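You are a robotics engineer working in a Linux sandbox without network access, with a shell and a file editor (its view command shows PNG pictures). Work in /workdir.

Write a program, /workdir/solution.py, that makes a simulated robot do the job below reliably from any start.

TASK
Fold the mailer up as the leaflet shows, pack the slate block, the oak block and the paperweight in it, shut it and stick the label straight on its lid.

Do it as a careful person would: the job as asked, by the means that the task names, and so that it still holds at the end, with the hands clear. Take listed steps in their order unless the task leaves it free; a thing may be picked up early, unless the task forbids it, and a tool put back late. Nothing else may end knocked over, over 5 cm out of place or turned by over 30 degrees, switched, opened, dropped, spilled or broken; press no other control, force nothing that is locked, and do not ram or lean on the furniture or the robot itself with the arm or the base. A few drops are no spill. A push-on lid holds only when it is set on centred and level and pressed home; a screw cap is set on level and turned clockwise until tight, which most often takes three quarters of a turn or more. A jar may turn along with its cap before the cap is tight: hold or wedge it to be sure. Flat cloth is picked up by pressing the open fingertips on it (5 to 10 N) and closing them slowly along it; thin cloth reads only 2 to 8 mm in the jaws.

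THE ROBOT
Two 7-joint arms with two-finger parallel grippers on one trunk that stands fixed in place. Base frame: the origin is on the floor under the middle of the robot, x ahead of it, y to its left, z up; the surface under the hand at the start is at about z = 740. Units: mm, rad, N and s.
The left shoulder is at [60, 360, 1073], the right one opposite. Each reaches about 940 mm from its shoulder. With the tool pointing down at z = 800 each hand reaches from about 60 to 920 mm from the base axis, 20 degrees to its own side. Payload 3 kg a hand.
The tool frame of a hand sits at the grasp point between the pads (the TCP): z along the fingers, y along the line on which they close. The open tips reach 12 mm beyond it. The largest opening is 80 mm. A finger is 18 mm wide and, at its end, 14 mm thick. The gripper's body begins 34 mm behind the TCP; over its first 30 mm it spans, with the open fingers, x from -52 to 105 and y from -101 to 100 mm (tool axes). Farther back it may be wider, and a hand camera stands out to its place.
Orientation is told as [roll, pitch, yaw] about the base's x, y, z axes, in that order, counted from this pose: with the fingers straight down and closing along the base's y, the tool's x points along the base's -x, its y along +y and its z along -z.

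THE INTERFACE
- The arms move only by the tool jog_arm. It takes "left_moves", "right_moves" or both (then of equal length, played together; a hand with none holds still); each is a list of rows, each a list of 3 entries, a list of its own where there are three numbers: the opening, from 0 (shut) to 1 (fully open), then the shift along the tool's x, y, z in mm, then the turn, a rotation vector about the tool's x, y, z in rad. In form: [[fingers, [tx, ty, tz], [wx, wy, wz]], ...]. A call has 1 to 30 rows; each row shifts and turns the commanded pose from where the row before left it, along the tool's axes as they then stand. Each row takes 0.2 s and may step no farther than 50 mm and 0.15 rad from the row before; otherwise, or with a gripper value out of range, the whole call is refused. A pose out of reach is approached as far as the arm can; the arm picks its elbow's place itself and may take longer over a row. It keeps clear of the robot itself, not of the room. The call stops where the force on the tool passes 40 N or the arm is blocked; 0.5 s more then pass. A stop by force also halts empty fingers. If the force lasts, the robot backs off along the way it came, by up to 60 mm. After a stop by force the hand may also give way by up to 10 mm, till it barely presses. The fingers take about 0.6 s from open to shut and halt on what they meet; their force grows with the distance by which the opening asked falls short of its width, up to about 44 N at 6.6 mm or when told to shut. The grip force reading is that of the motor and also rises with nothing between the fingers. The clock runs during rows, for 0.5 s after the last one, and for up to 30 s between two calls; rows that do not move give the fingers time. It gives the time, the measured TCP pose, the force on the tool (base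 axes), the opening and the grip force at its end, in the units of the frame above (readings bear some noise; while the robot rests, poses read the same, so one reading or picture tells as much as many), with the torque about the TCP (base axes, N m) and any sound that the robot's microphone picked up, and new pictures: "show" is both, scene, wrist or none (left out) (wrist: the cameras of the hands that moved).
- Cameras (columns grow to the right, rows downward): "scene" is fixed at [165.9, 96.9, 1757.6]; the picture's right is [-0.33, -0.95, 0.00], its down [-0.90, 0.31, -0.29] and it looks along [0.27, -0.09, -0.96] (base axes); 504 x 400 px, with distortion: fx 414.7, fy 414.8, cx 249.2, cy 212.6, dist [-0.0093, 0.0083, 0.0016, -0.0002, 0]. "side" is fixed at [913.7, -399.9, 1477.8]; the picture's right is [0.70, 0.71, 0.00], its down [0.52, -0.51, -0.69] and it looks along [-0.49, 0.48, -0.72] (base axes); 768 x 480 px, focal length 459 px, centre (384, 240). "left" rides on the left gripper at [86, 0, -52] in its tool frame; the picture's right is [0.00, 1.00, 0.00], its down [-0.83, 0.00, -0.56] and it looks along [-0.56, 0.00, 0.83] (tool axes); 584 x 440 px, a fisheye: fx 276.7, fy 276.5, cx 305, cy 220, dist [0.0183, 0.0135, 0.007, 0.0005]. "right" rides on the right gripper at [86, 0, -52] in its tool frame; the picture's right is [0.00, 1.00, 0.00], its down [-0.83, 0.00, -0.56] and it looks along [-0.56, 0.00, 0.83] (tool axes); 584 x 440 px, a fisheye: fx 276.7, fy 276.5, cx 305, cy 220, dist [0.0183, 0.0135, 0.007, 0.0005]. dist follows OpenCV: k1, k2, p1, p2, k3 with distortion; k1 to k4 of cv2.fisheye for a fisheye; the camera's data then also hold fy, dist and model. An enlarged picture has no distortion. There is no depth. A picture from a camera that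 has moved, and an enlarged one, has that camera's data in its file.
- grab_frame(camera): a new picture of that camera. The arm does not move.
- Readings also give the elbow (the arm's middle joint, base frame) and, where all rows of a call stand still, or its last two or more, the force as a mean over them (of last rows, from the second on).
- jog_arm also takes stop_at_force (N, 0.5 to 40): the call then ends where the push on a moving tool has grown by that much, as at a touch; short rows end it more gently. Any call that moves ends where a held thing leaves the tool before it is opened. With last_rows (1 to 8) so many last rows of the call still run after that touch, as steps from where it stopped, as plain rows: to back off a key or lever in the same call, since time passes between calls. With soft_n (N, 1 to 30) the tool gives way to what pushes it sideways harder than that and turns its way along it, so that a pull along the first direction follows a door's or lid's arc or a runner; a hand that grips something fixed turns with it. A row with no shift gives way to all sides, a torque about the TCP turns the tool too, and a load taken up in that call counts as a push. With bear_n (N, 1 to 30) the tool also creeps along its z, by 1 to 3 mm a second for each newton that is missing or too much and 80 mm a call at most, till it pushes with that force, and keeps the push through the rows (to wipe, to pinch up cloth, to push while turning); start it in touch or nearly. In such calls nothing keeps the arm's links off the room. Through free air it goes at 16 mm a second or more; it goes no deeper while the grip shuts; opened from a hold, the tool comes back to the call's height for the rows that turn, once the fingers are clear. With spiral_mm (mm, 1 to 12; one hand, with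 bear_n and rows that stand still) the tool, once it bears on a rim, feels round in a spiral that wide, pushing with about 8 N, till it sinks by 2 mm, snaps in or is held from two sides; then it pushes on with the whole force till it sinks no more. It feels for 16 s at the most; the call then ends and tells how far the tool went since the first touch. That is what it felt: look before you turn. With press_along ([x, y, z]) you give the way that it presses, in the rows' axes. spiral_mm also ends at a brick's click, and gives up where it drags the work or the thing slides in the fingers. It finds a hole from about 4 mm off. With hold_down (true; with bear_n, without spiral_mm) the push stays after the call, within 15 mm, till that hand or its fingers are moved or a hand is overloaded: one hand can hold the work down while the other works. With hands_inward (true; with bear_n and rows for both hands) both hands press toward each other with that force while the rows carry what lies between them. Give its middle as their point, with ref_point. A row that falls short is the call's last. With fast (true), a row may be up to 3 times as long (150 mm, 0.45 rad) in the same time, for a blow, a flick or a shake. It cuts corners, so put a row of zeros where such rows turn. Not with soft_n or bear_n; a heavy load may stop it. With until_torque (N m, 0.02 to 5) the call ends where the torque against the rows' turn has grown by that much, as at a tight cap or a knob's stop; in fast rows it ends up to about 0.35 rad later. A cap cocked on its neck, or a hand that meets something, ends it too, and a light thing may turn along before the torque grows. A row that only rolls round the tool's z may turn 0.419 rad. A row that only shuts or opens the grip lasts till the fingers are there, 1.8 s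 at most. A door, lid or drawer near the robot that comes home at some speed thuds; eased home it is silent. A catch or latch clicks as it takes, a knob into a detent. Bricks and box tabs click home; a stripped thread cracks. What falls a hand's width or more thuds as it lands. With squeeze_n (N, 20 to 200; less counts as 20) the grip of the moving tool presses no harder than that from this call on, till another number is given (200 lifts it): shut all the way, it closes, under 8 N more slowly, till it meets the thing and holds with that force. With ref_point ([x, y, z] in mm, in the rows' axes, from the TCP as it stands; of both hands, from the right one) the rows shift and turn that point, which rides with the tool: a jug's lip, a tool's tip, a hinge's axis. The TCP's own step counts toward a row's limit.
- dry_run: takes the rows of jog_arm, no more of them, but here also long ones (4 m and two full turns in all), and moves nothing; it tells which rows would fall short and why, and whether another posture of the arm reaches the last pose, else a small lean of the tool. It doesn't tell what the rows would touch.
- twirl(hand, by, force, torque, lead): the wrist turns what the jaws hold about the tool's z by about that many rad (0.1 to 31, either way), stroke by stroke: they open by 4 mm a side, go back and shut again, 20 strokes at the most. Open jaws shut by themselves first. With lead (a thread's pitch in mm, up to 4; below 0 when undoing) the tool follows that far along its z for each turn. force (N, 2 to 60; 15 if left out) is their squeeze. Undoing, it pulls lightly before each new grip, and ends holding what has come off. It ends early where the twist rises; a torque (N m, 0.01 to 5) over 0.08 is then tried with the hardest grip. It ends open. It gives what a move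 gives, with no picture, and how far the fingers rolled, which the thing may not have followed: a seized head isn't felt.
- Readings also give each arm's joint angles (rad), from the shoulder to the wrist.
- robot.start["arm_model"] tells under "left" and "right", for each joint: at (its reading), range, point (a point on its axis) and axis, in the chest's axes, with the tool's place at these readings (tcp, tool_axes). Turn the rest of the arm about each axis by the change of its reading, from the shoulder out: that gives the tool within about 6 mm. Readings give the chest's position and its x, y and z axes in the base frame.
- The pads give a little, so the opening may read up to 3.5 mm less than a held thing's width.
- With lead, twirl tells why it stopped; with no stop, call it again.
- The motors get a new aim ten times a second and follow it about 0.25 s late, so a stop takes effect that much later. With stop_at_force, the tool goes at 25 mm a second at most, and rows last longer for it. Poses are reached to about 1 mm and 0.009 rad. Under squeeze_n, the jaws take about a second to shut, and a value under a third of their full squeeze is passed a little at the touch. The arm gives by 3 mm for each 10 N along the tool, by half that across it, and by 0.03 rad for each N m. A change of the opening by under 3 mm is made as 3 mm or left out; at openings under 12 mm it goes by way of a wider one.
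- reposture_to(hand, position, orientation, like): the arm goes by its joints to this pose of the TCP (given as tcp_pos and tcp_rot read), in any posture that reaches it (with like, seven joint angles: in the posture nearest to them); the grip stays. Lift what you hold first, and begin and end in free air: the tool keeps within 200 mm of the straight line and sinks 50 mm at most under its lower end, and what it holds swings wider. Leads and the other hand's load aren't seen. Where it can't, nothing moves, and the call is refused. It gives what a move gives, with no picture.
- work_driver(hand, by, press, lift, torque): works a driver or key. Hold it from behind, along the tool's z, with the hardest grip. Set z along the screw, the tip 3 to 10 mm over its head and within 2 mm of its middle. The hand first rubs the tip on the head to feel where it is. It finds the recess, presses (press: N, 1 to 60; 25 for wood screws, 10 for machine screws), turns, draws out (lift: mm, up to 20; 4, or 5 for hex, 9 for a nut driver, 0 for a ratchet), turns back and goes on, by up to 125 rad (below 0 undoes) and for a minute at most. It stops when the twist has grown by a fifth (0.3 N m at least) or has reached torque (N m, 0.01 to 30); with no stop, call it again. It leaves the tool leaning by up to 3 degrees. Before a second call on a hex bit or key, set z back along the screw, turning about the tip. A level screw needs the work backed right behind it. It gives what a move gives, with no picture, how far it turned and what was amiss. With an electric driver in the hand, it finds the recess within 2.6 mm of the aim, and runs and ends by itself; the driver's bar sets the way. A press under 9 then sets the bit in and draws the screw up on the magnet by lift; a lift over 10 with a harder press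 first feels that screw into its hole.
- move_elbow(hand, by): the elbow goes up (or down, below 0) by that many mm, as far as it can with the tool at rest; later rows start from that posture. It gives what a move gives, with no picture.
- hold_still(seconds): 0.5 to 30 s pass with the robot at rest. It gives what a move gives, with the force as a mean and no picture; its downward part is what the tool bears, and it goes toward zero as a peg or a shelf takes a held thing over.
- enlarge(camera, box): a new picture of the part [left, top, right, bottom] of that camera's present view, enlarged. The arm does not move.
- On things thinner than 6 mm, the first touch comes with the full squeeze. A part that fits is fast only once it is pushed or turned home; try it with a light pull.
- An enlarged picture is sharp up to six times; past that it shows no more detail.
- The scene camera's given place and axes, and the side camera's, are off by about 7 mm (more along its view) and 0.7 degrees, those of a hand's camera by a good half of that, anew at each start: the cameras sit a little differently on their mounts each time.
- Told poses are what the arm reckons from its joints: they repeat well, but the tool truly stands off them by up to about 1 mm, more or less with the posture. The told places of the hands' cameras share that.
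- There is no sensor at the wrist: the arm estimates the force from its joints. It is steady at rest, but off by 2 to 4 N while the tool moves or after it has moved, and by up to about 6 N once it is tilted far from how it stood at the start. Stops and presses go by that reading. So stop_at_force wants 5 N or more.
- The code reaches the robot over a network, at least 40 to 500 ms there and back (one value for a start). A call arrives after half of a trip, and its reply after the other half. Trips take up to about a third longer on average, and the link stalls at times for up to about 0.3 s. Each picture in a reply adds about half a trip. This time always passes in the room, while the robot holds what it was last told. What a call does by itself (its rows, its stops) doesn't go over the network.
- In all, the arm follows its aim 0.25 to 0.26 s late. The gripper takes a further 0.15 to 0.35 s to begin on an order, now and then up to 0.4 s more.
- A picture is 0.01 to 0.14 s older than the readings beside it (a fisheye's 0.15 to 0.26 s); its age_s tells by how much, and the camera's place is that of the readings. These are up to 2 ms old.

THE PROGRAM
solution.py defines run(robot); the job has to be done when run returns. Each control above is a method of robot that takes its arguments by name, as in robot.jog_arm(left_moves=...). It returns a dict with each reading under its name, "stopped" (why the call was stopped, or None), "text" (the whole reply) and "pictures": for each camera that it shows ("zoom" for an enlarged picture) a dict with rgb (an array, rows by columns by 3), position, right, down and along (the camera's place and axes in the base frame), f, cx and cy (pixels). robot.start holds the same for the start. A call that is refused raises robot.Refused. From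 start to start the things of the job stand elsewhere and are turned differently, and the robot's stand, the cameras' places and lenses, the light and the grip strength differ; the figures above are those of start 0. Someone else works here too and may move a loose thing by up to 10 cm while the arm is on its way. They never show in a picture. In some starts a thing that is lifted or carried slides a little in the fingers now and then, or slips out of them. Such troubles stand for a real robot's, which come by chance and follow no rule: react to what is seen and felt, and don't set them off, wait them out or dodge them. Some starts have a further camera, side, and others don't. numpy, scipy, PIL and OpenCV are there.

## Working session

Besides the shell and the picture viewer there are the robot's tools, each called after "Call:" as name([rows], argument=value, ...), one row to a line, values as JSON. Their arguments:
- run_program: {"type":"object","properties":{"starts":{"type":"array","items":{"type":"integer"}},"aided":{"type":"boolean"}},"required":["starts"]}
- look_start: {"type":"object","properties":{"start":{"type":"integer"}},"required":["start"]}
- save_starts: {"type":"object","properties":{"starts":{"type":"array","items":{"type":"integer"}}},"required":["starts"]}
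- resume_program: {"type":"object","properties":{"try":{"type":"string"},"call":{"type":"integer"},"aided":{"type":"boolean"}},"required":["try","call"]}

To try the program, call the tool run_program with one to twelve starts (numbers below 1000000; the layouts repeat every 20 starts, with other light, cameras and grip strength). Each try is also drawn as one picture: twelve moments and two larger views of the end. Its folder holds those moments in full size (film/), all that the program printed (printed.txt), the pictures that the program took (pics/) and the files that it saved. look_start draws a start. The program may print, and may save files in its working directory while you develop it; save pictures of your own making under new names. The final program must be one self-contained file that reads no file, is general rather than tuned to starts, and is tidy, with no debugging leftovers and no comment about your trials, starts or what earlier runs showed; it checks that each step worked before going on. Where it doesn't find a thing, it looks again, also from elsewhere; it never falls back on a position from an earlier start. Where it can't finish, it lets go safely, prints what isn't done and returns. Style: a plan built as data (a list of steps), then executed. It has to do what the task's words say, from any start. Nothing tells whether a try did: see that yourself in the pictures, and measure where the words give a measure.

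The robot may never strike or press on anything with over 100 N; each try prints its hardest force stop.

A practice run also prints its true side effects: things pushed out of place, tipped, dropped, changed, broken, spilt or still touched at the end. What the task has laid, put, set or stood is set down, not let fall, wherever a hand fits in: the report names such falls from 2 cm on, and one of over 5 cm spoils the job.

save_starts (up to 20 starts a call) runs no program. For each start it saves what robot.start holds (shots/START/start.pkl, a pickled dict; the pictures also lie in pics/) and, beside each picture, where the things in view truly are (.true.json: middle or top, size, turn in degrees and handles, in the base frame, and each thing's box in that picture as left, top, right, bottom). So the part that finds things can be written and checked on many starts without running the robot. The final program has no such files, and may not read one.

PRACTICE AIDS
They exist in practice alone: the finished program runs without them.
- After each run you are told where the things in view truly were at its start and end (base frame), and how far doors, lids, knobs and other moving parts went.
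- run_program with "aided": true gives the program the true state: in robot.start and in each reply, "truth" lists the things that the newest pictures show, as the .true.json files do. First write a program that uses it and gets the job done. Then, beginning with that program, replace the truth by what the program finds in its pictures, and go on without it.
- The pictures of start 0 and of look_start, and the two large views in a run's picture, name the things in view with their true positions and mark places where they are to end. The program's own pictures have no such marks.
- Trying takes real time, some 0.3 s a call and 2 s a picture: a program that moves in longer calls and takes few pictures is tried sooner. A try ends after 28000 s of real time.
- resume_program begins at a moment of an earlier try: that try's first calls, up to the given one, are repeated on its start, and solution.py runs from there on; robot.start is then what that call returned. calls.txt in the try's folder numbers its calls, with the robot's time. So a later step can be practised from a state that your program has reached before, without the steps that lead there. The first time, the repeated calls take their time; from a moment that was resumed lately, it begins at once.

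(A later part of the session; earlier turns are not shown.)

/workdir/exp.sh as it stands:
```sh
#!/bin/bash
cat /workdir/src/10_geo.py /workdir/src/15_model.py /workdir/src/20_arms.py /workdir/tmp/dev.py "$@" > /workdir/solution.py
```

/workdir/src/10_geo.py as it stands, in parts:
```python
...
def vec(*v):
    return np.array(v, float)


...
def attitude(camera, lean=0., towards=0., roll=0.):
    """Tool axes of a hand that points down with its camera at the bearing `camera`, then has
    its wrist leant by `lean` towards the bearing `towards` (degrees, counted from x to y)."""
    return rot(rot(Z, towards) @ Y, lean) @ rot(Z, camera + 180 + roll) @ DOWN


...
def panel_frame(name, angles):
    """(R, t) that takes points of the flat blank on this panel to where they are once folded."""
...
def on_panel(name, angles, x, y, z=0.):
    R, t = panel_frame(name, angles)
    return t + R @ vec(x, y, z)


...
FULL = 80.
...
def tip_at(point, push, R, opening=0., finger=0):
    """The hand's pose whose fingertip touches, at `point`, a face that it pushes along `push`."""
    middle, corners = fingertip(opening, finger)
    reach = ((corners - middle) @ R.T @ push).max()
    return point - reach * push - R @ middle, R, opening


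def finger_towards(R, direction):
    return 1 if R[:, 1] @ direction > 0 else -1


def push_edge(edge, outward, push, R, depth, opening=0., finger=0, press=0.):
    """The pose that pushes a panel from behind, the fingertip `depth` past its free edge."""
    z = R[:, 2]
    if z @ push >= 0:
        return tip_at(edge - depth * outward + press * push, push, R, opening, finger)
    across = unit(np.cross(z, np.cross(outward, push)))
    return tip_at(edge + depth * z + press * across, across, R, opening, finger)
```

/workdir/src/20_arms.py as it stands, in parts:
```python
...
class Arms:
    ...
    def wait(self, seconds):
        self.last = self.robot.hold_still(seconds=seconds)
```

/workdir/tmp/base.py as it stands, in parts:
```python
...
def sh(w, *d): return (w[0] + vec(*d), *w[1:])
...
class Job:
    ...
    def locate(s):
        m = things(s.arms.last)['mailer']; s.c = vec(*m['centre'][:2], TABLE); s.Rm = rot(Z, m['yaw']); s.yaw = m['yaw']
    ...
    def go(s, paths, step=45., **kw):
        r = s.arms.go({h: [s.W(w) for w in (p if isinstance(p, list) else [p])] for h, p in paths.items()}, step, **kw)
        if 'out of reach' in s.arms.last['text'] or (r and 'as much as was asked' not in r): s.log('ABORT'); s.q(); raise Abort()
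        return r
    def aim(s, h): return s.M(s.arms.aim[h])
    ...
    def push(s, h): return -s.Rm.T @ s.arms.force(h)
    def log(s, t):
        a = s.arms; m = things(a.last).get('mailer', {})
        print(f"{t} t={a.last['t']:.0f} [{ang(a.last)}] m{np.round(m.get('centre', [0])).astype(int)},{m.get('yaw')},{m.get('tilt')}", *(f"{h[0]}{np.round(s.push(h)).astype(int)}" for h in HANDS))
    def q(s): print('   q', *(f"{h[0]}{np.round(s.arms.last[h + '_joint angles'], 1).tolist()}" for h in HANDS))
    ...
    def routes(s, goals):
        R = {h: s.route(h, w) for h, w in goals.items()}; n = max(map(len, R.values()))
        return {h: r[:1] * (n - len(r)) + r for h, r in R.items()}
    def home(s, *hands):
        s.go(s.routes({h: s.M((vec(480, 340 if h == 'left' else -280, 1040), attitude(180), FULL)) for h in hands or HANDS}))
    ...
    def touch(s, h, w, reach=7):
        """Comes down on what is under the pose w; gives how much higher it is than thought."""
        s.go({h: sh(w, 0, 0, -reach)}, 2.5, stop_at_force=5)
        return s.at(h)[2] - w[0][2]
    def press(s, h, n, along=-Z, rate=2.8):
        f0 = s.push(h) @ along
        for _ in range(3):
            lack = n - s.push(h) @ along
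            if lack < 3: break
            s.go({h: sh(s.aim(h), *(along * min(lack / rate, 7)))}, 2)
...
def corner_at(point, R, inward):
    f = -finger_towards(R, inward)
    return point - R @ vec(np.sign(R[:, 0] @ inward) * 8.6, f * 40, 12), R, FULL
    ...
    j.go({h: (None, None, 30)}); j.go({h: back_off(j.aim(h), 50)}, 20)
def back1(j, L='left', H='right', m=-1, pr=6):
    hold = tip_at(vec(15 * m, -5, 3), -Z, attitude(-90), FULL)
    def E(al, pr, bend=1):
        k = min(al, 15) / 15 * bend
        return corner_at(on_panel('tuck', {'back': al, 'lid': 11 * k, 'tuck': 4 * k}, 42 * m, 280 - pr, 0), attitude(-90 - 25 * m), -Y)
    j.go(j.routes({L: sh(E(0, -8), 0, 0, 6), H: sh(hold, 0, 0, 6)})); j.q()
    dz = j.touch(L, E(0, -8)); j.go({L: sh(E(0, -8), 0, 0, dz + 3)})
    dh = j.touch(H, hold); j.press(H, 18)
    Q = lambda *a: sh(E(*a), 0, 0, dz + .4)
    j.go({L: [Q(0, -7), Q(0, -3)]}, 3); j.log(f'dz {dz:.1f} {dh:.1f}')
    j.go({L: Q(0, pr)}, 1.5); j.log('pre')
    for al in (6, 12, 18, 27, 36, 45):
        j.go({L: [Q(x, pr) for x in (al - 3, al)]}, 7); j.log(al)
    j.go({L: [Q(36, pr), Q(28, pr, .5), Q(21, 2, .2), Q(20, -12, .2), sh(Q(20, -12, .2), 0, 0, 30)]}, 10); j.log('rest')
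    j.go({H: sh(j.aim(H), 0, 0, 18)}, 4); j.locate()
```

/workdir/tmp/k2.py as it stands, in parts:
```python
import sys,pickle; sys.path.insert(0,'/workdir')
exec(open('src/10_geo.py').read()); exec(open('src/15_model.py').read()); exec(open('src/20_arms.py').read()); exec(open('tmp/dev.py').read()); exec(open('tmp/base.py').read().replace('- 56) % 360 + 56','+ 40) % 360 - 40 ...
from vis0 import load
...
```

Call:
run_program(starts=[8], aided=true)

```text
start 8: the program ran to its end; ended at 96 s after 47 calls; force stops 1, the hardest at 40 N; side effects: gift mailer is still touched; picture: runs/029_start8/film.png
truly, at the start (base frame, mm): mailer middle [555.0, 78.0, 741.0], turned -90.0 degrees; slate block middle [777.0, -94.0, 748.0], turned -9.0 degrees; mailer inside top [559.0, 78.0, 743.0], turned -90.0 degrees; oak block middle [777.0, -162.0, 748.0], turned 4.0 degrees; paperweight middle [607.0, -241.0, 749.0], turned -11.0 degrees; label middle [692.0, 383.0, 815.0], turned -107.0 degrees; mailer left front ear middle [473.0, 191.0, 741.0], turned to -0.0 degrees (shut 90.0, open 0.0); mailer left outer wall middle [556.0, 205.0, 741.0], turned to -0.0 degrees (shut 90.0, open 0.0); mailer left wall top middle [556.0, 242.0, 741.0], turned to -0.0 degrees (shut 90.0, open 0.0); mailer left inner wall middle [557.0, 278.0, 741.0], turned to -0.0 degrees (shut 90.0, open 0.0); mailer front wall middle [471.0, 78.0, 741.0], turned to 0.0 degrees (shut 90.0, open 0.0); mailer left back ear middle [640.0, 190.0, 741.0], turned to 0.0 degrees (shut 90.0, open 0.0); mailer back wall middle [640.0, 77.0, 741.0], turned to -0.0 degrees (shut 90.0, open 0.0); mailer right inner wall middle [554.0, -122.0, 741.0], turned to -0.0 degrees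 (shut 90.0, open 0.0); mailer right wall top middle [554.0, -86.0, 741.0], turned to -0.0 degrees (shut 90.0, open 0.0); mailer right outer wall middle [554.0, -49.0, 741.0], turned to -0.0 degrees (shut 90.0, open 0.0)
truly, at the end (base frame, mm): mailer middle [456.0, 59.0, 741.0], turned -90.0 degrees; slate block middle [777.0, -94.0, 748.0], turned -9.0 degrees; mailer inside top [460.0, 59.0, 743.0], turned -90.0 degrees; oak block middle [777.0, -162.0, 748.0], turned 4.0 degrees; paperweight middle [607.0, -241.0, 749.0], turned -11.0 degrees; label middle [692.0, 383.0, 815.0], turned -107.0 degrees; mailer front wall middle [398.0, 60.0, 774.0], turned to 80.0 degrees (shut 90.0, open 0.0); mailer back wall middle [541.0, 59.0, 741.0], turned to -0.0 degrees (shut 90.0, open 0.0); mailer tuck flap middle [704.0, 59.0, 742.0], turned to -0.0 degrees (shut 90.0, open 0.0); mailer left lid wing middle [624.0, 166.0, 742.0], turned to -0.0 degrees (shut 90.0, open 0.0); mailer left outer wall middle [456.0, 186.0, 742.0], turned to 0.2 degrees (shut 90.0, open 0.0); mailer left front ear middle [399.0, 172.0, 773.0], turned to -1.0 degrees (shut 90.0, open 0.0); mailer left back ear middle [540.0, 172.0, 742.0], turned to 0.1 degrees (shut 90.0, open 0.0); mailer lid middle [624.0, 59.0, 742.0], turned to 0.1 degrees (shut 90.0, open 0.0); mailer right front ear middle [398.0, -53.0, 773.0], turned to -1.0 degrees (shut 90.0, open 0.0); mailer right outer wall middle [455.0, -68.0, 742.0], turned to 0.2 degrees (shut 90.0, open 0.0)
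truly, parts that move: mailer left front ear turns from 90 (shut) to 0 (open) degrees: -0 at the start, -4.3 to -0 on the way, -1 at the end; mailer left outer wall turns from 90 (shut) to 0 (open) degrees: -0 at the start, -0 to 0.2 on the way, 0.2 at the end; mailer left wall top turns from 90 (shut) to 0 (open) degrees: -0 at the start, -0 to -0 on the way, -0 at the end; mailer left inner wall turns from 90 (shut) to 0 (open) degrees: -0 at the start, -0 to -0 on the way, -0 at the end; mailer front wall turns from 90 (shut) to 0 (open) degrees: 0 at the start, 0 to 136.9 on the way, 80 at the end; mailer left back ear turns from 90 (shut) to 0 (open) degrees: 0 at the start, 0 to 0.1 on the way, 0.1 at the end; mailer back wall turns from 90 (shut) to 0 (open) degrees: -0 at the start, -0.1 to 0.8 on the way, -0 at the end; mailer right inner wall turns from 90 (shut) to 0 (open) degrees: -0 at the start, -0 to -0 on the way, -0 at the end
right 1 0
dz -0.4 -0.0 t=14 [] m[556  77 741],-90.0,0 l[  6   9 -22] r[ 0 -1  1]
N=8.1 t=16 [] m[558  77 741],-90.0,0 l[  4   2 -20] r[-2  7 -2]
pr=9.0 t=17 [] m[559  77 741],-90.0,0 l[  3   0 -19] r[-3 11 -4]
12 t=18 [F=9] m[560  77 741],-90.0,0 l[  3  -1 -18] r[-2  8  2]
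24 t=20 [F=17] m[560  77 742],-90.0,1 l[  2  -2 -18] r[-3 10  2]
32 t=22 [F=26] m[561  77 741],-90.0,0 l[  2  -3 -17] r[-5 11  0]
40 t=23 [F=9] m[561  77 741],-90.0,0 l[  2  -3 -18] r[-1 -1  0]
rest t=28 [F=9] m[561  77 741],-90.0,0 l[  2  -2 -18] r[-1 -2  2]
right 1 1 0
pre t=43 [F=10] m[560  77 741],-90.0,0 l[  4   7 -16] r[-2  4  0]
30 t=45 [F=27] m[561  76 742],-90.0,0 l[  3   6 -15] r[-1  1  1]
60 t=47 [F=56] m[562  76 741],-89.0,0 l[  3   4 -14] r[-2  4 -1]
130 t=49 [F=126] m[562  76 741],-89.0,0 l[  3   4 -14] r[-1  3 -2]
141 t=59 [F=137 lFe=-4 rFe=-4] m[562  76 741],-89.0,0 l[  3   3 -14] r[-2  2 -2]
front done t=64 [F=81] m[560  77 742],-90.0,0 l[3 2 1] r[ 0 -1  0]
taken t=74 [F=80] m[560  76 742],-90.0,0 l[0 1 2] r[ 0 -2 -1]
dragged t=77 [F=80] m[460  59 742],-90.0,0 l[1 1 2] r[ 0 -3 -2]
released t=79 [F=80] m[460  59 742],-90.0,0 l[1 1 2] r[ 0 -2  0]
   q l[0.3, 0.9, 0.0, 1.4, -0.0, 0.7, 0.8] r[0.6, 0.7, 0.2, 2.0, -0.3, 0.5, 1.1]
dz 0.1 -0.3 t=94 [F=80] m[461  60 741],-90.0,0 l[2 2 2] r[ -5   4 -18]
STOP 95.9 stopped in row 6 (right hand): the force on the tool passed its limit at 40 N (the readings are from after the stop); the commanded pose is now the measured one
ABORT t=96 [F=80] m[456  59 742],-90.0,0 l[3 3 0] r[ 0 -2 -2]
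   q l[0.3, 0.9, 0.0, 1.5, -0.0, 0.7, 0.8] r[0.6, 0.7, 0.2, 2.0, -0.3, 0.5, 1.1]
```

```bash
cd /workdir && tail -14 runs/029_start8/calls.txt | tr '\n' ';'; python3 - <<'EOF'
s=open('tmp/base.py').read()
s=s.replace("hold = tip_at(vec(15 * m, -5, 3), -Z, attitude(-90), FULL)","hold = tip_at(vec(15 * m, -5, 3), -Z, attitude(-90, 15, 90), FULL)")
s=s.replace("for al in (6, 12, 18, 27, 36, 45):","for al in (6, 12, 18, 25, 32):").replace("[Q(36, pr), Q(28, pr, .5), Q(21, 2, .2), Q(20, -12, .2), sh(Q(20, -12, .2), 0, 0, 30)]","[Q(24, pr), Q(18, pr, .5), Q(13, 2, .2), Q(13, -12, .2), sh(Q(13, -12, .2), 0, 0, 30)]")
s+='''
def flap_hold(s, x=180, lean=20): return tip_at(vec(s * x, 0, 3), -Z, attitude(90 - 90 * s, lean, 90 - 90 * s), 66)
def back2(j, L='left', H='right', s=1, top=138):
    hold = flap_hold(s)
    def B(al, pr=3):
        k = np.interp(al, [12, 28], [.2, 1]); A = {'back': al, 'lid': 9 * k, 'tuck': 3 * k}; Rp, _ = panel_frame('tuck', A)
        R = attitude(-90, np.interp(al, [12, 50, 90, 130], [10, 20, 20, 5]), 90)
        return push_edge(on_panel('tuck', A, 0, 280), Rp[:, 1], Rp[:, 2], R, np.interp(al, [12, 50, 90], [20, 20, 25]), 50, 0, pr)
    j.go(j.routes({L: sh(B(12, -14), 0, 0, 0), H: sh(hold, 0, 0, 6)})); j.q()
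    j.touch(H, hold); j.press(H, 18)
    j.go({L: B(12)}, 6); j.log('pre')
    for al in (30, 50, 70, 90, 110, 130):
        j.go({L: [B(al - 10), B(al)]}, 18); j.log(al)
    j.go({L: B(top)}, 8); j.arms.wait(8); j.log(top); j.q()
    j.go({L: [B(x) for x in range(130, 60, -10)] + [sh(B(65), 0, 20, 40)]}, 25); j.log('back done')
    j.go({H: sh(j.aim(H), 0, 0, 18)}, 4); j.locate(); j.safe = 270
'''
open('tmp/base.py','w').write(s)
EOF
cat > tmp/e19.py <<'EOF'
def main(j):
    back1(j); j.home(); back2(j); j.home()
EOF
./exp.sh tmp/base.py tmp/e19.py
```

```text
34 72.4 s jog_arm;35 73.7 s jog_arm;36 76.8 s jog_arm;37 78.0 s jog_arm;38 79.3 s jog_arm;39 82.8 s jog_arm;40 86.3 s jog_arm;41 88.0 s jog_arm;42 88.9 s jog_arm;43 90.4 s jog_arm;44 91.7 s jog_arm;45 92.6 s jog_arm;46 93.9 s jog_arm;47 95.9 s jog_arm;
```

Call:
resume_program(try="029_start8", call=39, aided=true)

```text
start 8: the program ran to its end; ended at 132 s after 25 calls; force stops 0; side effects: gift mailer right inner is still touched; picture: runs/030_start8/film.png
truly, at the start (base frame, mm): mailer middle [555.0, 78.0, 741.0], turned -90.0 degrees; slate block middle [777.0, -94.0, 748.0], turned -9.0 degrees; mailer inside top [559.0, 78.0, 743.0], turned -90.0 degrees; oak block middle [777.0, -162.0, 748.0], turned 4.0 degrees; paperweight middle [607.0, -241.0, 749.0], turned -11.0 degrees; label middle [692.0, 383.0, 815.0], turned -107.0 degrees; mailer left front ear middle [473.0, 191.0, 741.0], turned to -0.0 degrees (shut 90.0, open 0.0); mailer left outer wall middle [556.0, 205.0, 741.0], turned to -0.0 degrees (shut 90.0, open 0.0); mailer left wall top middle [556.0, 242.0, 741.0], turned to -0.0 degrees (shut 90.0, open 0.0); mailer left inner wall middle [557.0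, 278.0, 741.0], turned to -0.0 degrees (shut 90.0, open 0.0); mailer front wall middle [471.0, 78.0, 741.0], turned to 0.0 degrees (shut 90.0, open 0.0); mailer left back ear middle [640.0, 190.0, 741.0], turned to 0.0 degrees (shut 90.0, open 0.0); mailer back wall middle [640.0, 77.0, 741.0], turned to -0.0 degrees (shut 90.0, open 0.0); mailer right inner wall middle [554.0, -122.0, 741.0], turned to -0.0 degrees (shut 90.0, open 0.0); mailer right wall top middle [554.0, -86.0, 741.0], turned to -0.0 degrees (shut 90.0, open 0.0); mailer right outer wall middle [554.0, -49.0, 741.0], turned to -0.0 degrees (shut 90.0, open 0.0)
truly, at the end (base frame, mm): mailer middle [460.0, 60.0, 742.0], turned -90.0 degrees; slate block middle [777.0, -94.0, 748.0], turned -9.0 degrees; mailer inside top [464.0, 60.0, 743.0], turned -90.0 degrees; oak block middle [777.0, -162.0, 748.0], turned 4.0 degrees; paperweight middle [607.0, -241.0, 749.0], turned -11.0 degrees; label middle [692.0, 383.0, 815.0], turned -107.0 degrees; mailer right inner wall middle [460.0, -139.0, 741.0], turned to 0.4 degrees (shut 90.0, open 0.0); mailer right wall top middle [460.0, -103.0, 741.0], turned to -0.4 degrees (shut 90.0, open 0.0); mailer right outer wall middle [460.0, -67.0, 741.0], turned to -0.0 degrees (shut 90.0, open 0.0); mailer right front ear middle [402.0, -52.0, 773.0], turned to -1.0 degrees (shut 90.0, open 0.0); mailer right back ear middle [543.0, -52.0, 743.0], turned to 0.2 degrees (shut 90.0, open 0.0); mailer right lid wing middle [628.0, -47.0, 750.0], turned to 0.2 degrees (shut 90.0, open 0.0); mailer front wall middle [403.0, 61.0, 774.0], turned to 80.0 degrees (shut 90.0, open 0.0); mailer back wall middle [545.0, 60.0, 743.0], turned to 1.8 degrees (shut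 90.0, open 0.0); mailer left front ear middle [403.0, 173.0, 773.0], turned to -1.0 degrees (shut 90.0, open 0.0); mailer left outer wall middle [460.0, 187.0, 742.0], turned to 0.0 degrees (shut 90.0, open 0.0)
truly, parts that move: mailer left front ear turns from 90 (shut) to 0 (open) degrees: -0 at the start, -4.3 to -0 on the way, -1 at the end; mailer left outer wall turns from 90 (shut) to 0 (open) degrees: -0 at the start, -0 to 0.1 on the way, 0 at the end; mailer left wall top turns from 90 (shut) to 0 (open) degrees: -0 at the start, -0 to -0 on the way, -0 at the end; mailer left inner wall turns from 90 (shut) to 0 (open) degrees: -0 at the start, -0 to -0 on the way, -0 at the end; mailer front wall turns from 90 (shut) to 0 (open) degrees: 0 at the start, 0 to 136.9 on the way, 80 at the end; mailer left back ear turns from 90 (shut) to 0 (open) degrees: 0 at the start, 0 to 0 on the way, 0 at the end; mailer back wall turns from 90 (shut) to 0 (open) degrees: -0 at the start, -0.1 to 15.9 on the way, 1.8 at the end; mailer right inner wall turns from 90 (shut) to 0 (open) degrees: -0 at the start, -0 to 0.4 on the way, 0.4 at the end
   q l[0.1, 1.0, 0.2, 1.4, -0.3, 0.8, 0.9] r[0.5, 0.7, 0.3, 1.9, -0.0, 0.8, 0.8]
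dz 0.4 -0.1 t=95 [F=80] m[461  60 741],-90.0,0 l[1 3 1] r[ -4   3 -18]
pre t=97 [F=80] m[460  60 741],-90.0,0 l[ 4 -8  0] r[ -3   3 -17]
6 t=99 [B=4 F=80 K=3 L=7] m[460  61 741],-90.0,0 l[ 4 -7  1] r[ -3   3 -16]
12 t=101 [B=9 F=80 K=6 L=13] m[460  61 741],-90.0,0 l[ 5 -4  0] r[ -2   3 -16]
18 t=102 [B=13 F=80 K=7 L=18] m[460  61 741],-90.0,0 l[ 3 -2  2] r[ -2   3 -17]
25 t=104 [B=16 F=80 K=7 L=23] m[460  61 741],-90.0,0 l[ 1 -1  6] r[ -2   3 -16]
32 t=106 [B=2 F=80] m[460  61 741],-90.0,0 l[1 3 1] r[ -3   3 -17]
rest t=110 [B=2 F=80] m[460  61 741],-90.0,0 l[1 3 0] r[ -2   2 -16]
   q l[0.2, 1.3, 0.5, 0.8, -0.4, 1.3, 0.5] r[0.5, 0.4, 0.1, 2.4, 1.3, 0.3, -2.2]
pre t=123 [F=80 L=5] m[460  60 742],-90.0,0 l[2 2 2] r[ -2   1 -16]
30 t=125 [F=80 L=5] m[460  60 742],-90.0,0 l[0 2 1] r[ -1   1 -16]
50 t=127 [B=2 F=80 L=5] m[460  60 742],-90.0,0 l[1 2 2] r[ -2   0 -16]
70 t=129 [B=2 F=80 L=5] m[460  60 742],-90.0,0 l[2 2 3] r[ -1   0 -15]
90 t=131 [B=2 F=80 L=5] m[460  60 742],-90.0,0 l[2 2 1] r[ -1   0 -15]
NOTE 132.3 left hand out of reach, approached as far as the arm can: row 3 (row 3: the arm would meet the other arm; short by 11.0 mm and 0.017 rad)
ABORT t=132 [B=2 F=80] m[460  60 742],-90.0,0 l[2 1 2] r[ -1   0 -17]
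   q l[-0.2, 0.3, 0.9, 2.1, -0.0, 1.1, 0.6] r[0.4, 0.5, 0.1, 2.4, 1.3, 0.2, -2.2]
```

```bash
cd /workdir && python3 - <<'EOF'
s=open('tmp/base.py').read()
s=s[:s.index('def back1')]
s+='''
def tuck_edge(al, k, x, R, depth, finger, pr):
    A = {'back': al, 'lid': 11 * k, 'tuck': 4 * k}; Rp, _ = panel_frame('tuck', A)
    return push_edge(on_panel('tuck', A, x, 280), Rp[:, 1], Rp[:, 2], R, depth, FULL, finger, pr)
def back1(j, L='left', H='right', m=-1, pr=4, cam=90):
    hold = tip_at(vec(10 * m, -5, 3), -Z, attitude(-90, 14, 90), FULL); R = attitude(cam - 25 * m)
    def E(al, pr, k=None, down=0):
        k = min(al, 15) / 15 if k is None else k
        return sh(corner_at(on_panel('tuck', {'back': al, 'lid': 11 * k, 'tuck': 4 * k}, 42 * m, 280 - pr, 0), R, -Y), 0, 0, -down)
    j.go(j.routes({L: sh(E(0, -7), 0, 0, 6), H: sh(hold, 0, 0, 6)})); j.q()
    dz = j.touch(L, E(0, -7)); j.go({L: sh(E(0, -7), 0, 0, dz + 3)})
    dh = j.touch(H, hold); j.press(H, 18)
    Q = lambda *a: sh(E(*a), 0, 0, dz + .4)
    j.go({L: [Q(0, -6), Q(0, -3)]}, 3); j.log(f'dz {dz:.1f} {dh:.1f}')
    j.go({L: Q(0, pr)}, 1.5); j.log('pre')
    for al in (8, 16, 22):
        j.go({L: [Q(x, pr) for x in (al - 3, al)]}, 7); j.log(al)
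    j.go({L: [Q(15, pr, .8), Q(10, pr, .5), Q(6, 2, .3), Q(6, -12, .3)]}, 10); j.log('rest')
    j.go({L: [Q(0, -12), Q(0, -2)]}, 10)
    j.go({L: [Q(0, 4), Q(3, 4, .3, 10), Q(8, 4, .6, 20), Q(15, 3, 1, 20)]}, 6); j.log('ramp 15')
    for al in (25, 35, 45):
        j.go({L: [Q(x, 2, 1, 20) for x in (al - 5, al)]}, 12); j.log(al)
    j.go({L: [Q(35, 0, .7, 20), Q(25, 0, .4, 20), Q(17, -3, .3, 20), Q(17, -20, .3, 20)]}, 15); j.log('rest')
    j.go({H: sh(j.aim(H), 0, 0, 18)}, 4); j.locate()
def flap_hold(s, x=180, lean=20): return tip_at(vec(s * x, 0, 3), -Z, attitude(90 - 90 * s, lean, 90 - 90 * s), 66)
def back2(j, L='left', H='right', s=1, top=138):
    hold = flap_hold(s)
    def B(al, pr=3):
        R = attitude(-90 + 25 * s * np.interp(al, [45, 80], [1, 0]), np.interp(al, [30, 60, 90, 130], [0, 15, 15, 5]), 90)
        return tuck_edge(al, np.interp(al, [17, 45], [.3, .9]), -30 * s, R, 25, finger_towards(R, X * s), pr)
    j.go(j.routes({L: sh(B(17, -14), 0, 0, 0), H: sh(hold, 0, 0, 6)})); j.q()
    j.touch(H, hold); j.press(H, 18)
    j.go({L: B(17)}, 6); j.log('pre')
    for al in (30, 50, 70, 90, 110, 130):
        j.go({L: [B(al - 7), B(al)]}, 18); j.log(al)
    j.go({L: B(top)}, 8); j.arms.wait(8); j.log(top); j.q()
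    j.go({L: [B(x) for x in range(130, 60, -10)] + [sh(B(65), 0, 20, 40)]}, 25); j.log('back done')
    j.go({H: sh(j.aim(H), 0, 0, 18)}, 4); j.locate(); j.safe = 270
'''
open('tmp/base.py','w').write(s)
EOF
./exp.sh tmp/base.py tmp/e19.py
```

```text
(no output)
```

Call:
resume_program(try="029_start8", call=39, aided=true)

```text
start 8: the program ran to its end; ended at 166 s after 34 calls; force stops 0; side effects: none; picture: runs/031_start8/film.png
truly, at the start (base frame, mm): mailer middle [555.0, 78.0, 741.0], turned -90.0 degrees; slate block middle [777.0, -94.0, 748.0], turned -9.0 degrees; mailer inside top [559.0, 78.0, 743.0], turned -90.0 degrees; oak block middle [777.0, -162.0, 748.0], turned 4.0 degrees; paperweight middle [607.0, -241.0, 749.0], turned -11.0 degrees; label middle [692.0, 383.0, 815.0], turned -107.0 degrees; mailer left front ear middle [473.0, 191.0, 741.0], turned to -0.0 degrees (shut 90.0, open 0.0); mailer left outer wall middle [556.0, 205.0, 741.0], turned to -0.0 degrees (shut 90.0, open 0.0); mailer left wall top middle [556.0, 242.0, 741.0], turned to -0.0 degrees (shut 90.0, open 0.0); mailer left inner wall middle [557.0, 278.0, 741.0], turned to -0.0 degrees (shut 90.0, open 0.0); mailer front wall middle [471.0, 78.0, 741.0], turned to 0.0 degrees (shut 90.0, open 0.0); mailer left back ear middle [640.0, 190.0, 741.0], turned to 0.0 degrees (shut 90.0, open 0.0); mailer back wall middle [640.0, 77.0, 741.0], turned to -0.0 degrees (shut 90.0, open 0.0); mailer right inner wall middle [554.0, -122.0, 741.0], turned to -0.0 degrees (shut 90.0, open 0.0); mailer right wall top middle [554.0, -86.0, 741.0], turned to -0.0 degrees (shut 90.0, open 0.0); mailer right outer wall middle [554.0, -49.0, 741.0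], turned to -0.0 degrees (shut 90.0, open 0.0)
truly, at the end (base frame, mm): mailer middle [460.0, 60.0, 742.0], turned -90.0 degrees; slate block middle [777.0, -94.0, 748.0], turned -9.0 degrees; mailer inside top [464.0, 60.0, 743.0], turned -90.0 degrees; oak block middle [777.0, -162.0, 748.0], turned 4.0 degrees; paperweight middle [607.0, -241.0, 749.0], turned -11.0 degrees; label middle [692.0, 383.0, 815.0], turned -107.0 degrees; polishing cloth middle [485.0, -504.0, 861.0], its own corners [[386.0, -397.0, 861.0], [375.0, -591.0, 861.0], [572.0, -604.0, 862.0], [583.0, -410.0, 862.0]], 100% lying open; mailer left inner wall middle [459.0, 260.0, 742.0], turned to -0.0 degrees (shut 90.0, open 0.0); mailer left wall top middle [459.0, 224.0, 742.0], turned to -0.0 degrees (shut 90.0, open 0.0); silver polish tin lid middle [655.0, -500.0, 879.0], turned -90.0 degrees; mailer left front ear middle [402.0, 172.0, 773.0], turned to -1.0 degrees (shut 90.0, open 0.0); silver polish tin middle [655.0, -500.0, 870.0], turned -90.0 degrees; mailer right inner wall middle [461.0, -140.0, 742.0], turned to 0.5 degrees (shut 90.0, open 0.0); mailer left outer wall middle [459.0, 187.0, 742.0], turned to 0.0 degrees (shut 90.0, open 0.0); mailer left back ear middle [543.0, 173.0, 742.0], turned to 0.0 degrees (shut 90.0, open 0.0); mailer right wall top middle [461.0, -104.0, 742.0], turned to -0.5 degrees (shut 90.0, open 0.0)
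truly, parts that move: mailer left front ear turns from 90 (shut) to 0 (open) degrees: -0 at the start, -1 to -0 on the way, -1 at the end; mailer left outer wall turns from 90 (shut) to 0 (open) degrees: -0 at the start, -0 to 0.1 on the way, 0 at the end; mailer left wall top turns from 90 (shut) to 0 (open) degrees: -0 at the start, -0 to -0 on the way, -0 at the end; mailer left inner wall turns from 90 (shut) to 0 (open) degrees: -0 at the start, -0 to -0 on the way, -0 at the end; mailer front wall turns from 90 (shut) to 0 (open) degrees: 0 at the start, 0 to 80 on the way, 80 at the end; mailer left back ear turns from 90 (shut) to 0 (open) degrees: 0 at the start, 0 to 0 on the way, 0 at the end; mailer back wall turns from 90 (shut) to 0 (open) degrees: -0 at the start, -0 to 6.8 on the way, -0 at the end; mailer right inner wall turns from 90 (shut) to 0 (open) degrees: -0 at the start, -0 to 0.5 on the way, 0.5 at the end
   q l[0.2, 0.9, 0.2, 1.5, -0.2, 0.8, -2.3] r[0.5, 0.7, 0.3, 1.9, -0.0, 0.7, 0.8]
dz 0.3 -0.1 t=95 [F=80] m[460  60 741],-90.0,0 l[0 2 0] r[ -5   3 -16]
pre t=97 [F=80] m[460  60 741],-90.0,0 l[ 2 -4 -2] r[ -4   3 -16]
8 t=99 [B=7 F=80 K=3 L=8] m[460  60 741],-90.0,0 l[ 3 -3  2] r[ -3   3 -14]
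16 t=102 [F=80] m[460  60 741],-90.0,0 l[4 1 3] r[ -3   2 -15]
22 t=103 [F=80] m[460  60 741],-90.0,0 l[1 2 3] r[ -3   2 -14]
rest t=106 [F=80] m[460  60 741],-90.0,0 l[1 4 2] r[ -3   2 -15]
ramp 15 t=112 [B=6 F=80 K=10 L=15] m[459  61 741],-90.0,0 l[ 2 -6 -2] r[ -3   4 -15]
25 t=113 [F=80] m[459  61 741],-90.0,0 l[0 2 1] r[ -2   4 -14]
35 t=115 [F=80] m[459  61 741],-90.0,0 l[4 3 3] r[ -2   3 -14]
45 t=116 [F=80 L=3] m[460  61 741],-90.0,0 l[1 2 2] r[ -2   3 -14]
rest t=120 [F=80] m[460  61 741],-90.0,0 l[2 1 2] r[ -2   3 -14]
   q l[0.1, 0.9, 0.3, 1.5, -0.3, 0.8, 0.9] r[0.5, 0.4, 0.1, 2.4, 1.3, 0.3, -2.2]
pre t=135 [L=3] m[460  60 742],-90.0,0 l[1 1 2] r[ -2   0 -15]
30 t=136 [L=3] m[460  60 742],-90.0,0 l[1 2 3] r[ -1  -1 -14]
50 t=138 [F=80 L=3] m[460  60 742],-90.0,0 l[2 2 2] r[ -2  -1 -14]
70 t=140 [F=80] m[460  60 742],-90.0,0 l[ 0  2 -1] r[ -2   0 -16]
90 t=142 [F=80] m[460  60 742],-90.0,0 l[1 1 1] r[ -2   0 -15]
110 t=144 [F=80] m[460  60 742],-90.0,0 l[2 2 2] r[ -2   1 -18]
130 t=145 [F=80] m[460  60 742],-90.0,0 l[4 3 2] r[ -2   1 -16]
138 t=155 [F=80] m[460  60 742],-90.0,0 l[2 2 2] r[ -2   0 -16]
   q l[0.1, -0.1, 0.6, 2.8, 0.3, 0.5, 0.4] r[0.4, 0.5, 0.1, 2.4, 1.3, 0.3, -2.2]
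back done t=159 [F=80 L=3] m[460  60 742],-90.0,0 l[1 4 2] r[ -1   0 -16]
```

```bash
cd /workdir
python3 - <<'EOF'
s=open('tmp/base.py').read()
a=s.index('def back1'); b=s.index('def flap_hold')
s=s[:a]+'''def back1(j, L='left', H='right', m=-1, N=11):
    hold = tip_at(vec(10 * m, 152, 3), -Z, attitude(-90, 17, -90), FULL); R = attitude(90 - 25 * m)
    def E(al, pr): return corner_at(on_panel('tuck', {'tuck': al}, 42 * m, 280 - pr, 0), R, -Y)
    j.go(j.routes({L: sh(E(0, -7), 0, 0, 6), H: sh(hold, 0, 0, 6)})); j.q()
    dz = j.touch(L, E(0, -7)); j.go({L: sh(E(0, -7), 0, 0, dz + 3)})
    dh = j.touch(H, hold); j.press(H, 24)
    Q = lambda *a: sh(E(*a), 0, 0, dz + .4)
    j.go({L: [Q(0, -6), Q(0, -3)]}, 3); f0 = j.push(L); j.log(f'dz {dz:.1f} {dh:.1f}')
    pr = 5; j.go({L: Q(0, pr)}, 1.5); n = -(j.push(L) - f0)[1]; j.log(f'N={n:.1f}')
    pr = float(np.clip(pr + (N - n) / 1.5, 5, 16)); j.go({L: Q(0, pr)}, 1.5); j.log(f'pr={pr:.1f}')
    for al in (12, 24, 32, 40):
        j.go({L: [Q(x, pr) for x in (al - 4, al)]}, 3); j.log(al)
    j.go({L: [Q(30, pr - 2), Q(20, pr - 4), Q(14, 2), Q(14, -12), sh(Q(14, -12), 0, 0, 30)]}, 4); j.log('rest')
    j.go({H: sh(j.aim(H), 0, 0, 18)}, 4); j.locate()
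'''+s[b:s.index('def back2')]+'''def back2(j, L='left', H='right', s=1, top=138):
    hold = flap_hold(s, 175)
    def B(al, pr=2):
        R = attitude(-90 + 25 * s * np.interp(al, [45, 80], [1, 0]), np.interp(al, [10, 50, 90, 130], [5, 15, 15, 5]), 90)
        k = np.interp(al, [0, 12], [0, 1]); A = {'back': al, 'lid': 10 * k, 'tuck': 10 + 4 * k}; Rp, _ = panel_frame('tuck', A)
        return push_edge(on_panel('tuck', A, s * np.interp(al, [50, 100], [30, -30]), 280), Rp[:, 1], Rp[:, 2], R, np.interp(al, [0, 2], [8, 22]), FULL, finger_towards(R, X * s), pr)
    j.go(j.routes({L: sh(B(0, -10), 0, 0, 6), H: sh(hold, 0, 0, 6)})); j.q()
    j.touch(H, hold); j.press(H, 18)
    j.go({L: [B(0, -10), B(0, 4)]}, 3); j.log('pre')
    j.go({L: [B(2, 4), B(6, 3), B(12)]}, 6); j.log(12)
    for al in (20, 30, 50, 70, 90, 110, 130):
        j.go({L: [B(al - 5), B(al)]}, 18); j.log(al)
    j.go({L: B(top)}, 8); j.arms.wait(8); j.log(top); j.q()
    j.go({L: [B(x) for x in range(130, 60, -10)] + [sh(B(65), 0, 20, 40)]}, 25); j.log('back done')
    j.go({H: sh(j.aim(H), 0, 0, 18)}, 4); j.locate(); j.safe = 270
'''
open('tmp/base.py','w').write(s)
EOF
./exp.sh tmp/base.py tmp/e19.py
```

```text
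(no output)
```

Call:
resume_program(try="029_start8", call=39, aided=true)

```text
start 8: the program ran to its end; ended at 167 s after 34 calls; force stops 0; side effects: none; picture: runs/032_start8/film.png
truly, at the start (base frame, mm): mailer middle [555.0, 78.0, 741.0], turned -90.0 degrees; slate block middle [777.0, -94.0, 748.0], turned -9.0 degrees; mailer inside top [559.0, 78.0, 743.0], turned -90.0 degrees; oak block middle [777.0, -162.0, 748.0], turned 4.0 degrees; paperweight middle [607.0, -241.0, 749.0], turned -11.0 degrees; label middle [692.0, 383.0, 815.0], turned -107.0 degrees; mailer left front ear middle [473.0, 191.0, 741.0], turned to -0.0 degrees (shut 90.0, open 0.0); mailer left outer wall middle [556.0, 205.0, 741.0], turned to -0.0 degrees (shut 90.0, open 0.0); mailer left wall top middle [556.0, 242.0, 741.0], turned to -0.0 degrees (shut 90.0, open 0.0); mailer left inner wall middle [557.0, 278.0, 741.0], turned to -0.0 degrees (shut 90.0, open 0.0); mailer front wall middle [471.0, 78.0, 741.0], turned to 0.0 degrees (shut 90.0, open 0.0); mailer left back ear middle [640.0, 190.0, 741.0], turned to 0.0 degrees (shut 90.0, open 0.0); mailer back wall middle [640.0, 77.0, 741.0], turned to -0.0 degrees (shut 90.0, open 0.0); mailer right inner wall middle [554.0, -122.0, 741.0], turned to -0.0 degrees (shut 90.0, open 0.0); mailer right wall top middle [554.0, -86.0, 741.0], turned to -0.0 degrees (shut 90.0, open 0.0); mailer right outer wall middle [554.0, -49.0, 741.0], turned to -0.0 degrees (shut 90.0, open 0.0)
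truly, at the end (base frame, mm): mailer middle [457.0, 60.0, 742.0], turned -90.0 degrees; slate block middle [777.0, -94.0, 748.0], turned -9.0 degrees; mailer inside top [461.0, 60.0, 743.0], turned -90.0 degrees; oak block middle [777.0, -162.0, 748.0], turned 4.0 degrees; paperweight middle [607.0, -241.0, 749.0], turned -11.0 degrees; label middle [692.0, 383.0, 815.0], turned -107.0 degrees; polishing cloth middle [485.0, -504.0, 861.0], its own corners [[386.0, -397.0, 861.0], [375.0, -591.0, 861.0], [572.0, -604.0, 862.0], [583.0, -410.0, 862.0]], 100% lying open; mailer left inner wall middle [457.0, 260.0, 742.0], turned to -0.0 degrees (shut 90.0, open 0.0); mailer left wall top middle [457.0, 224.0, 742.0], turned to -0.0 degrees (shut 90.0, open 0.0); silver polish tin lid middle [655.0, -500.0, 879.0], turned -90.0 degrees; mailer left front ear middle [399.0, 173.0, 773.0], turned to -1.0 degrees (shut 90.0, open 0.0); silver polish tin middle [655.0, -500.0, 870.0], turned -90.0 degrees; mailer right inner wall middle [458.0, -140.0, 742.0], turned to 0.6 degrees (shut 90.0, open 0.0); mailer left outer wall middle [457.0, 187.0, 742.0], turned to 0.0 degrees (shut 90.0, open 0.0); mailer left back ear middle [540.0, 173.0, 742.0], turned to 0.1 degrees (shut 90.0, open 0.0); mailer right wall top middle [458.0, -104.0, 742.0], turned to -0.6 degrees (shut 90.0, open 0.0)
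truly, parts that move: mailer left front ear turns from 90 (shut) to 0 (open) degrees: -0 at the start, -1 to -0 on the way, -1 at the end; mailer left outer wall turns from 90 (shut) to 0 (open) degrees: -0 at the start, -0 to -0 on the way, 0 at the end; mailer left wall top turns from 90 (shut) to 0 (open) degrees: -0 at the start, -0 to -0 on the way, -0 at the end; mailer left inner wall turns from 90 (shut) to 0 (open) degrees: -0 at the start, -0 to -0 on the way, -0 at the end; mailer front wall turns from 90 (shut) to 0 (open) degrees: 0 at the start, 0 to 80 on the way, 80 at the end; mailer left back ear turns from 90 (shut) to 0 (open) degrees: 0 at the start, 0 to 0.1 on the way, 0.1 at the end; mailer back wall turns from 90 (shut) to 0 (open) degrees: -0 at the start, -0 to 0.2 on the way, -0 at the end; mailer right inner wall turns from 90 (shut) to 0 (open) degrees: -0 at the start, -0 to 0.7 on the way, 0.6 at the end
   q l[-0.2, 1.1, 0.6, 1.4, -0.8, 0.9, -2.0] r[0.6, 0.8, 0.1, 1.7, -0.6, 0.4, 1.2]
dz 0.5 -0.5 t=99 [F=80] m[461  60 742],-90.0,0 l[1 2 0] r[ -8   5 -22]
N=10.9 t=101 [F=80 K=2] m[461  60 742],-90.0,0 l[ 1 -9  2] r[ -7   5 -22]
pr=5.1 t=102 [F=80 K=2] m[461  60 742],-90.0,0 l[ 2 -8  1] r[ -7   5 -22]
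12 t=103 [F=80 K=12] m[460  60 742],-90.0,0 l[ 1 -8  3] r[ -6   5 -21]
24 t=105 [F=80 K=24] m[460  60 742],-90.0,0 l[ 4 -6  2] r[ -7   5 -22]
32 t=106 [F=80 K=8] m[460  60 742],-90.0,0 l[1 4 1] r[ -7   6 -22]
40 t=109 [F=80 K=8] m[460  60 742],-90.0,0 l[1 2 2] r[ -7   5 -22]
rest t=113 [F=80 K=8] m[461  60 742],-90.0,0 l[1 2 1] r[ -6   4 -22]
   q l[-0.0, 1.2, 0.7, 1.1, -0.7, 1.1, 1.1] r[0.5, 0.5, 0.1, 2.4, 1.2, 0.2, -2.2]
pre t=130 [K=3] m[458  60 742],-90.0,0 l[ 2 -3  1] r[ -1   1 -16]
12 t=134 [K=9] m[457  60 742],-90.0,0 l[0 0 2] r[ -2   1 -16]
20 t=135 [K=9] m[457  60 742],-90.0,0 l[1 2 3] r[ -2   1 -16]
30 t=137 [K=9] m[457  60 742],-90.0,0 l[1 2 3] r[ -2   1 -16]
50 t=138 [F=80 K=9] m[457  60 742],-90.0,0 l[2 2 2] r[ -2   1 -16]
70 t=141 [F=80] m[457  60 742],-90.0,0 l[0 3 1] r[ -2   1 -16]
90 t=142 [F=80] m[457  60 742],-90.0,0 l[2 2 3] r[ -1   0 -14]
110 t=144 [F=80] m[457  60 742],-90.0,0 l[1 2 1] r[ -2   0 -15]
130 t=146 [F=80] m[457  60 742],-90.0,0 l[1 2 2] r[ -2   0 -14]
138 t=156 [F=80] m[457  60 742],-90.0,0 l[2 3 0] r[ -1   1 -16]
   q l[-1.3, 0.3, 1.8, 2.8, -0.4, 0.5, 1.0] r[0.4, 0.5, 0.1, 2.4, 1.2, 0.2, -2.2]
back done t=160 [F=80] m[457  60 742],-90.0,0 l[3 3 2] r[ -1   1 -15]
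```

```bash
cd /workdir && python3 - <<'EOF'
s=open('tmp/base.py').read()
s=s.replace("""    j.go({H: sh(j.aim(H), 0, 0, 18)}, 4); j.locate()
def flap_hold""","""    j.go({H: sh(j.aim(H), 0, 0, 18)}, 4); j.locate()
    hold = tip_at(vec(10 * m, -5, 3), -Z, attitude(-90, 14, 90), FULL)
    def B(al, pr=3, k=None):
        k = np.interp(al, [0, 12], [0, 1]) if k is None else k
        return sh(corner_at(on_panel('tuck', {'back': al, 'lid': 11 * k, 'tuck': 8 + 5 * k}, 42 * m, 280, 0), R, -Y), 0, -pr, -np.interp(al, [0, 6], [7.5, 20]) + dz)
    j.go({H: [sh(hold, 0, 90, 50), sh(hold, 0, 0, 50), sh(hold, 0, 0, 6)]}, 30); j.touch(H, hold); j.press(H, 18)
    j.go({L: [sh(B(0, -8), 0, 0, 8), B(0, -8)]}, 10); j.go({L: B(0)}, 3); j.log('pre')
    for al in (3, 8, 15, 25, 35, 45):
        j.go({L: [B(al - 2), B(al)]}, 10); j.log(al)
    j.go({L: [B(35, 0, .7), B(25, 0, .4), B(17, -3, .3), B(17, -20, .3)]}, 15); j.log('rest')
    j.go({H: sh(j.aim(H), 0, 0, 18)}, 4); j.locate()
def flap_hold""")
s=s.replace("pr = float(np.clip(pr + (N - n) / 1.5, 5, 16))","pr = float(np.clip(pr + (N - n) / 1.5, 7, 16))")
s=s[:s.index('def back2')]+'''def back2(j, L='left', H='right', s=1, top=138):
    hold = flap_hold(s, 175)
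    def B(al, pr=2):
        R = attitude(-90, np.interp(al, [20, 50, 90, 130], [5, 15, 15, 5]), 90)
        k = np.interp(al, [17, 45], [.2, .9]); A = {'back': al, 'lid': 11 * k, 'tuck': 8 + 5 * k}; Rp, _ = panel_frame('tuck', A)
        return push_edge(on_panel('tuck', A, -s * np.interp(al, [50, 100], [10, 35]), 280), Rp[:, 1], Rp[:, 2], R, 25, 30, 0, pr)
    j.go(j.routes({L: sh(B(17, -14), 0, 0, 0), H: sh(hold, 0, 0, 6)})); j.q()
    j.touch(H, hold); j.press(H, 18)
    j.go({L: B(17)}, 6); j.log('pre')
    for al in (30, 50, 70, 90, 110, 130):
        j.go({L: [B(al - 7), B(al)]}, 18); j.log(al)
    j.go({L: B(top)}, 8); j.arms.wait(8); j.log(top); j.q()
    j.go({L: [B(x) for x in range(130, 60, -10)] + [sh(B(65), 0, 20, 40)]}, 25); j.log('back done')
    j.go({H: sh(j.aim(H), 0, 0, 18)}, 4); j.locate(); j.safe = 270
'''
open('tmp/base.py','w').write(s)
EOF
./exp.sh tmp/base.py tmp/e19.py
```

```text
(no output)
```

Call:
resume_program(try="029_start8", call=39, aided=true)

```text
start 8: the program ran to its end; ended at 116 s after 17 calls; force stops 0; side effects: none; picture: runs/033_start8/film.png
truly, at the start (base frame, mm): mailer middle [555.0, 78.0, 741.0], turned -90.0 degrees; slate block middle [777.0, -94.0, 748.0], turned -9.0 degrees; mailer inside top [559.0, 78.0, 743.0], turned -90.0 degrees; oak block middle [777.0, -162.0, 748.0], turned 4.0 degrees; paperweight middle [607.0, -241.0, 749.0], turned -11.0 degrees; label middle [692.0, 383.0, 815.0], turned -107.0 degrees; mailer left front ear middle [473.0, 191.0, 741.0], turned to -0.0 degrees (shut 90.0, open 0.0); mailer left outer wall middle [556.0, 205.0, 741.0], turned to -0.0 degrees (shut 90.0, open 0.0); mailer left wall top middle [556.0, 242.0, 741.0], turned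 to -0.0 degrees (shut 90.0, open 0.0); mailer left inner wall middle [557.0, 278.0, 741.0], turned to -0.0 degrees (shut 90.0, open 0.0); mailer front wall middle [471.0, 78.0, 741.0], turned to 0.0 degrees (shut 90.0, open 0.0); mailer left back ear middle [640.0, 190.0, 741.0], turned to 0.0 degrees (shut 90.0, open 0.0); mailer back wall middle [640.0, 77.0, 741.0], turned to -0.0 degrees (shut 90.0, open 0.0); mailer right inner wall middle [554.0, -122.0, 741.0], turned to -0.0 degrees (shut 90.0, open 0.0); mailer right wall top middle [554.0, -86.0, 741.0], turned to -0.0 degrees (shut 90.0, open 0.0); mailer right outer wall middle [554.0, -49.0, 741.0], turned to -0.0 degrees (shut 90.0, open 0.0)
truly, at the end (base frame, mm): mailer middle [460.0, 59.0, 742.0], turned -90.0 degrees; slate block middle [777.0, -94.0, 748.0], turned -9.0 degrees; mailer inside top [464.0, 59.0, 743.0], turned -90.0 degrees; oak block middle [777.0, -162.0, 748.0], turned 4.0 degrees; paperweight middle [607.0, -241.0, 749.0], turned -11.0 degrees; label middle [692.0, 383.0, 815.0], turned -107.0 degrees; mailer lid middle [628.0, 60.0, 742.0], turned to 0.0 degrees (shut 90.0, open 0.0); mailer back wall middle [545.0, 60.0, 742.0], turned to -0.0 degrees (shut 90.0, open 0.0); mailer tuck flap middle [708.0, 60.0, 746.0], turned to 8.2 degrees (shut 90.0, open 0.0); mailer left lid wing middle [627.0, 167.0, 742.0], turned to 0.2 degrees (shut 90.0, open 0.0); mailer left back ear middle [543.0, 172.0, 742.0], turned to 0.1 degrees (shut 90.0, open 0.0); mailer right lid wing middle [628.0, -47.0, 742.0], turned to 0.2 degrees (shut 90.0, open 0.0); mailer right back ear middle [544.0, -53.0, 742.0], turned to 0.1 degrees (shut 90.0, open 0.0); mailer left outer wall middle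 [459.0, 186.0, 742.0], turned to 0.0 degrees (shut 90.0, open 0.0); mailer front wall middle [403.0, 59.0, 774.0], turned to 80.0 degrees (shut 90.0, open 0.0); mailer right outer wall middle [461.0, -68.0, 742.0], turned to 0.0 degrees (shut 90.0, open 0.0)
truly, parts that move: mailer left front ear turns from 90 (shut) to 0 (open) degrees: -0 at the start, -1 to -0 on the way, -1 at the end; mailer left outer wall turns from 90 (shut) to 0 (open) degrees: -0 at the start, -0 to -0 on the way, 0 at the end; mailer left wall top turns from 90 (shut) to 0 (open) degrees: -0 at the start, -0 to -0 on the way, -0 at the end; mailer left inner wall turns from 90 (shut) to 0 (open) degrees: -0 at the start, -0 to -0 on the way, -0 at the end; mailer front wall turns from 90 (shut) to 0 (open) degrees: 0 at the start, 0 to 80 on the way, 80 at the end; mailer left back ear turns from 90 (shut) to 0 (open) degrees: 0 at the start, 0 to 0.1 on the way, 0.1 at the end; mailer back wall turns from 90 (shut) to 0 (open) degrees: -0 at the start, -0 to -0 on the way, -0 at the end; mailer right inner wall turns from 90 (shut) to 0 (open) degrees: -0 at the start, -0 to -0 on the way, -0 at the end
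   q l[-0.2, 1.1, 0.6, 1.4, -0.7, 0.9, -2.0] r[0.6, 0.8, 0.1, 1.7, -0.6, 0.4, 1.2]
dz 0.4 -0.3 t=99 [F=80] m[461  60 742],-90.0,0 l[1 2 2] r[ -6   5 -22]
N=8.7 t=101 [F=80 K=2] m[460  60 742],-90.0,0 l[ 0 -7  1] r[ -5   5 -22]
pr=7.0 t=102 [F=80 K=2] m[460  59 742],-90.0,0 l[  2 -10   2] r[ -5   6 -23]
12 t=103 [F=80 K=12] m[460  59 742],-90.0,0 l[ 3 -9  4] r[ -5   6 -22]
24 t=105 [F=80 K=24] m[460  59 742],-90.0,0 l[ 4 -7  2] r[ -4   6 -22]
32 t=106 [F=80 K=8] m[460  59 742],-90.0,0 l[1 2 0] r[ -4   6 -22]
40 t=108 [F=80 K=8] m[460  59 742],-90.0,0 l[1 3 0] r[ -4   6 -22]
rest t=113 [F=80 K=8] m[460  59 742],-90.0,0 l[1 2 2] r[ -4   5 -22]
NOTE 115.5 right hand out of reach, approached as far as the arm can: row 2 (row 2: the arm would meet the other arm; short by 15.0 mm and 0.105 rad)
ABORT t=116 [F=80 K=8] m[460  59 742],-90.0,0 l[1 2 2] r[-1 -3 -1]
   q l[-0.3, 1.1, 0.8, 1.4, -0.8, 1.0, -2.0] r[0.5, 0.8, 0.2, 1.7, -0.4, 0.6, 1.0]
```

```bash
cd /workdir && python3 - <<'EOF'
s=open('tmp/base.py').read()
s=s.replace("j.go({H: [sh(hold, 0, 90, 50), sh(hold, 0, 0, 50), sh(hold, 0, 0, 6)]}, 30)","j.go({H: [sh(j.aim(H), 0, 0, 80), sh(j.aim(H), 0, -100, 80), sh(hold, 0, 0, 70), sh(hold, 0, 0, 6)]}, 30)")
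a=s.index('def back1'); t=s[a:]
t=t.replace("""    for al in (12, 24, 32, 40):
        j.go({L: [Q(x, pr) for x in (al - 4, al)]}, 3); j.log(al)
""","""    j.go({L: [Q(x, pr) for x in range(5, 36, 5)]}, 6); j.log(35)
""",1).replace("[Q(30, pr - 2), Q(20, pr - 4), Q(14, 2), Q(14, -12), sh(Q(14, -12), 0, 0, 30)]}, 4)","[Q(27, pr - 2), Q(20, pr - 4), Q(14, 2), Q(14, -12)]}, 6)",1)
open('tmp/base.py','w').write(s[:a]+t)
EOF
./exp.sh tmp/base.py tmp/e19.py
```

```text
(no output)
```

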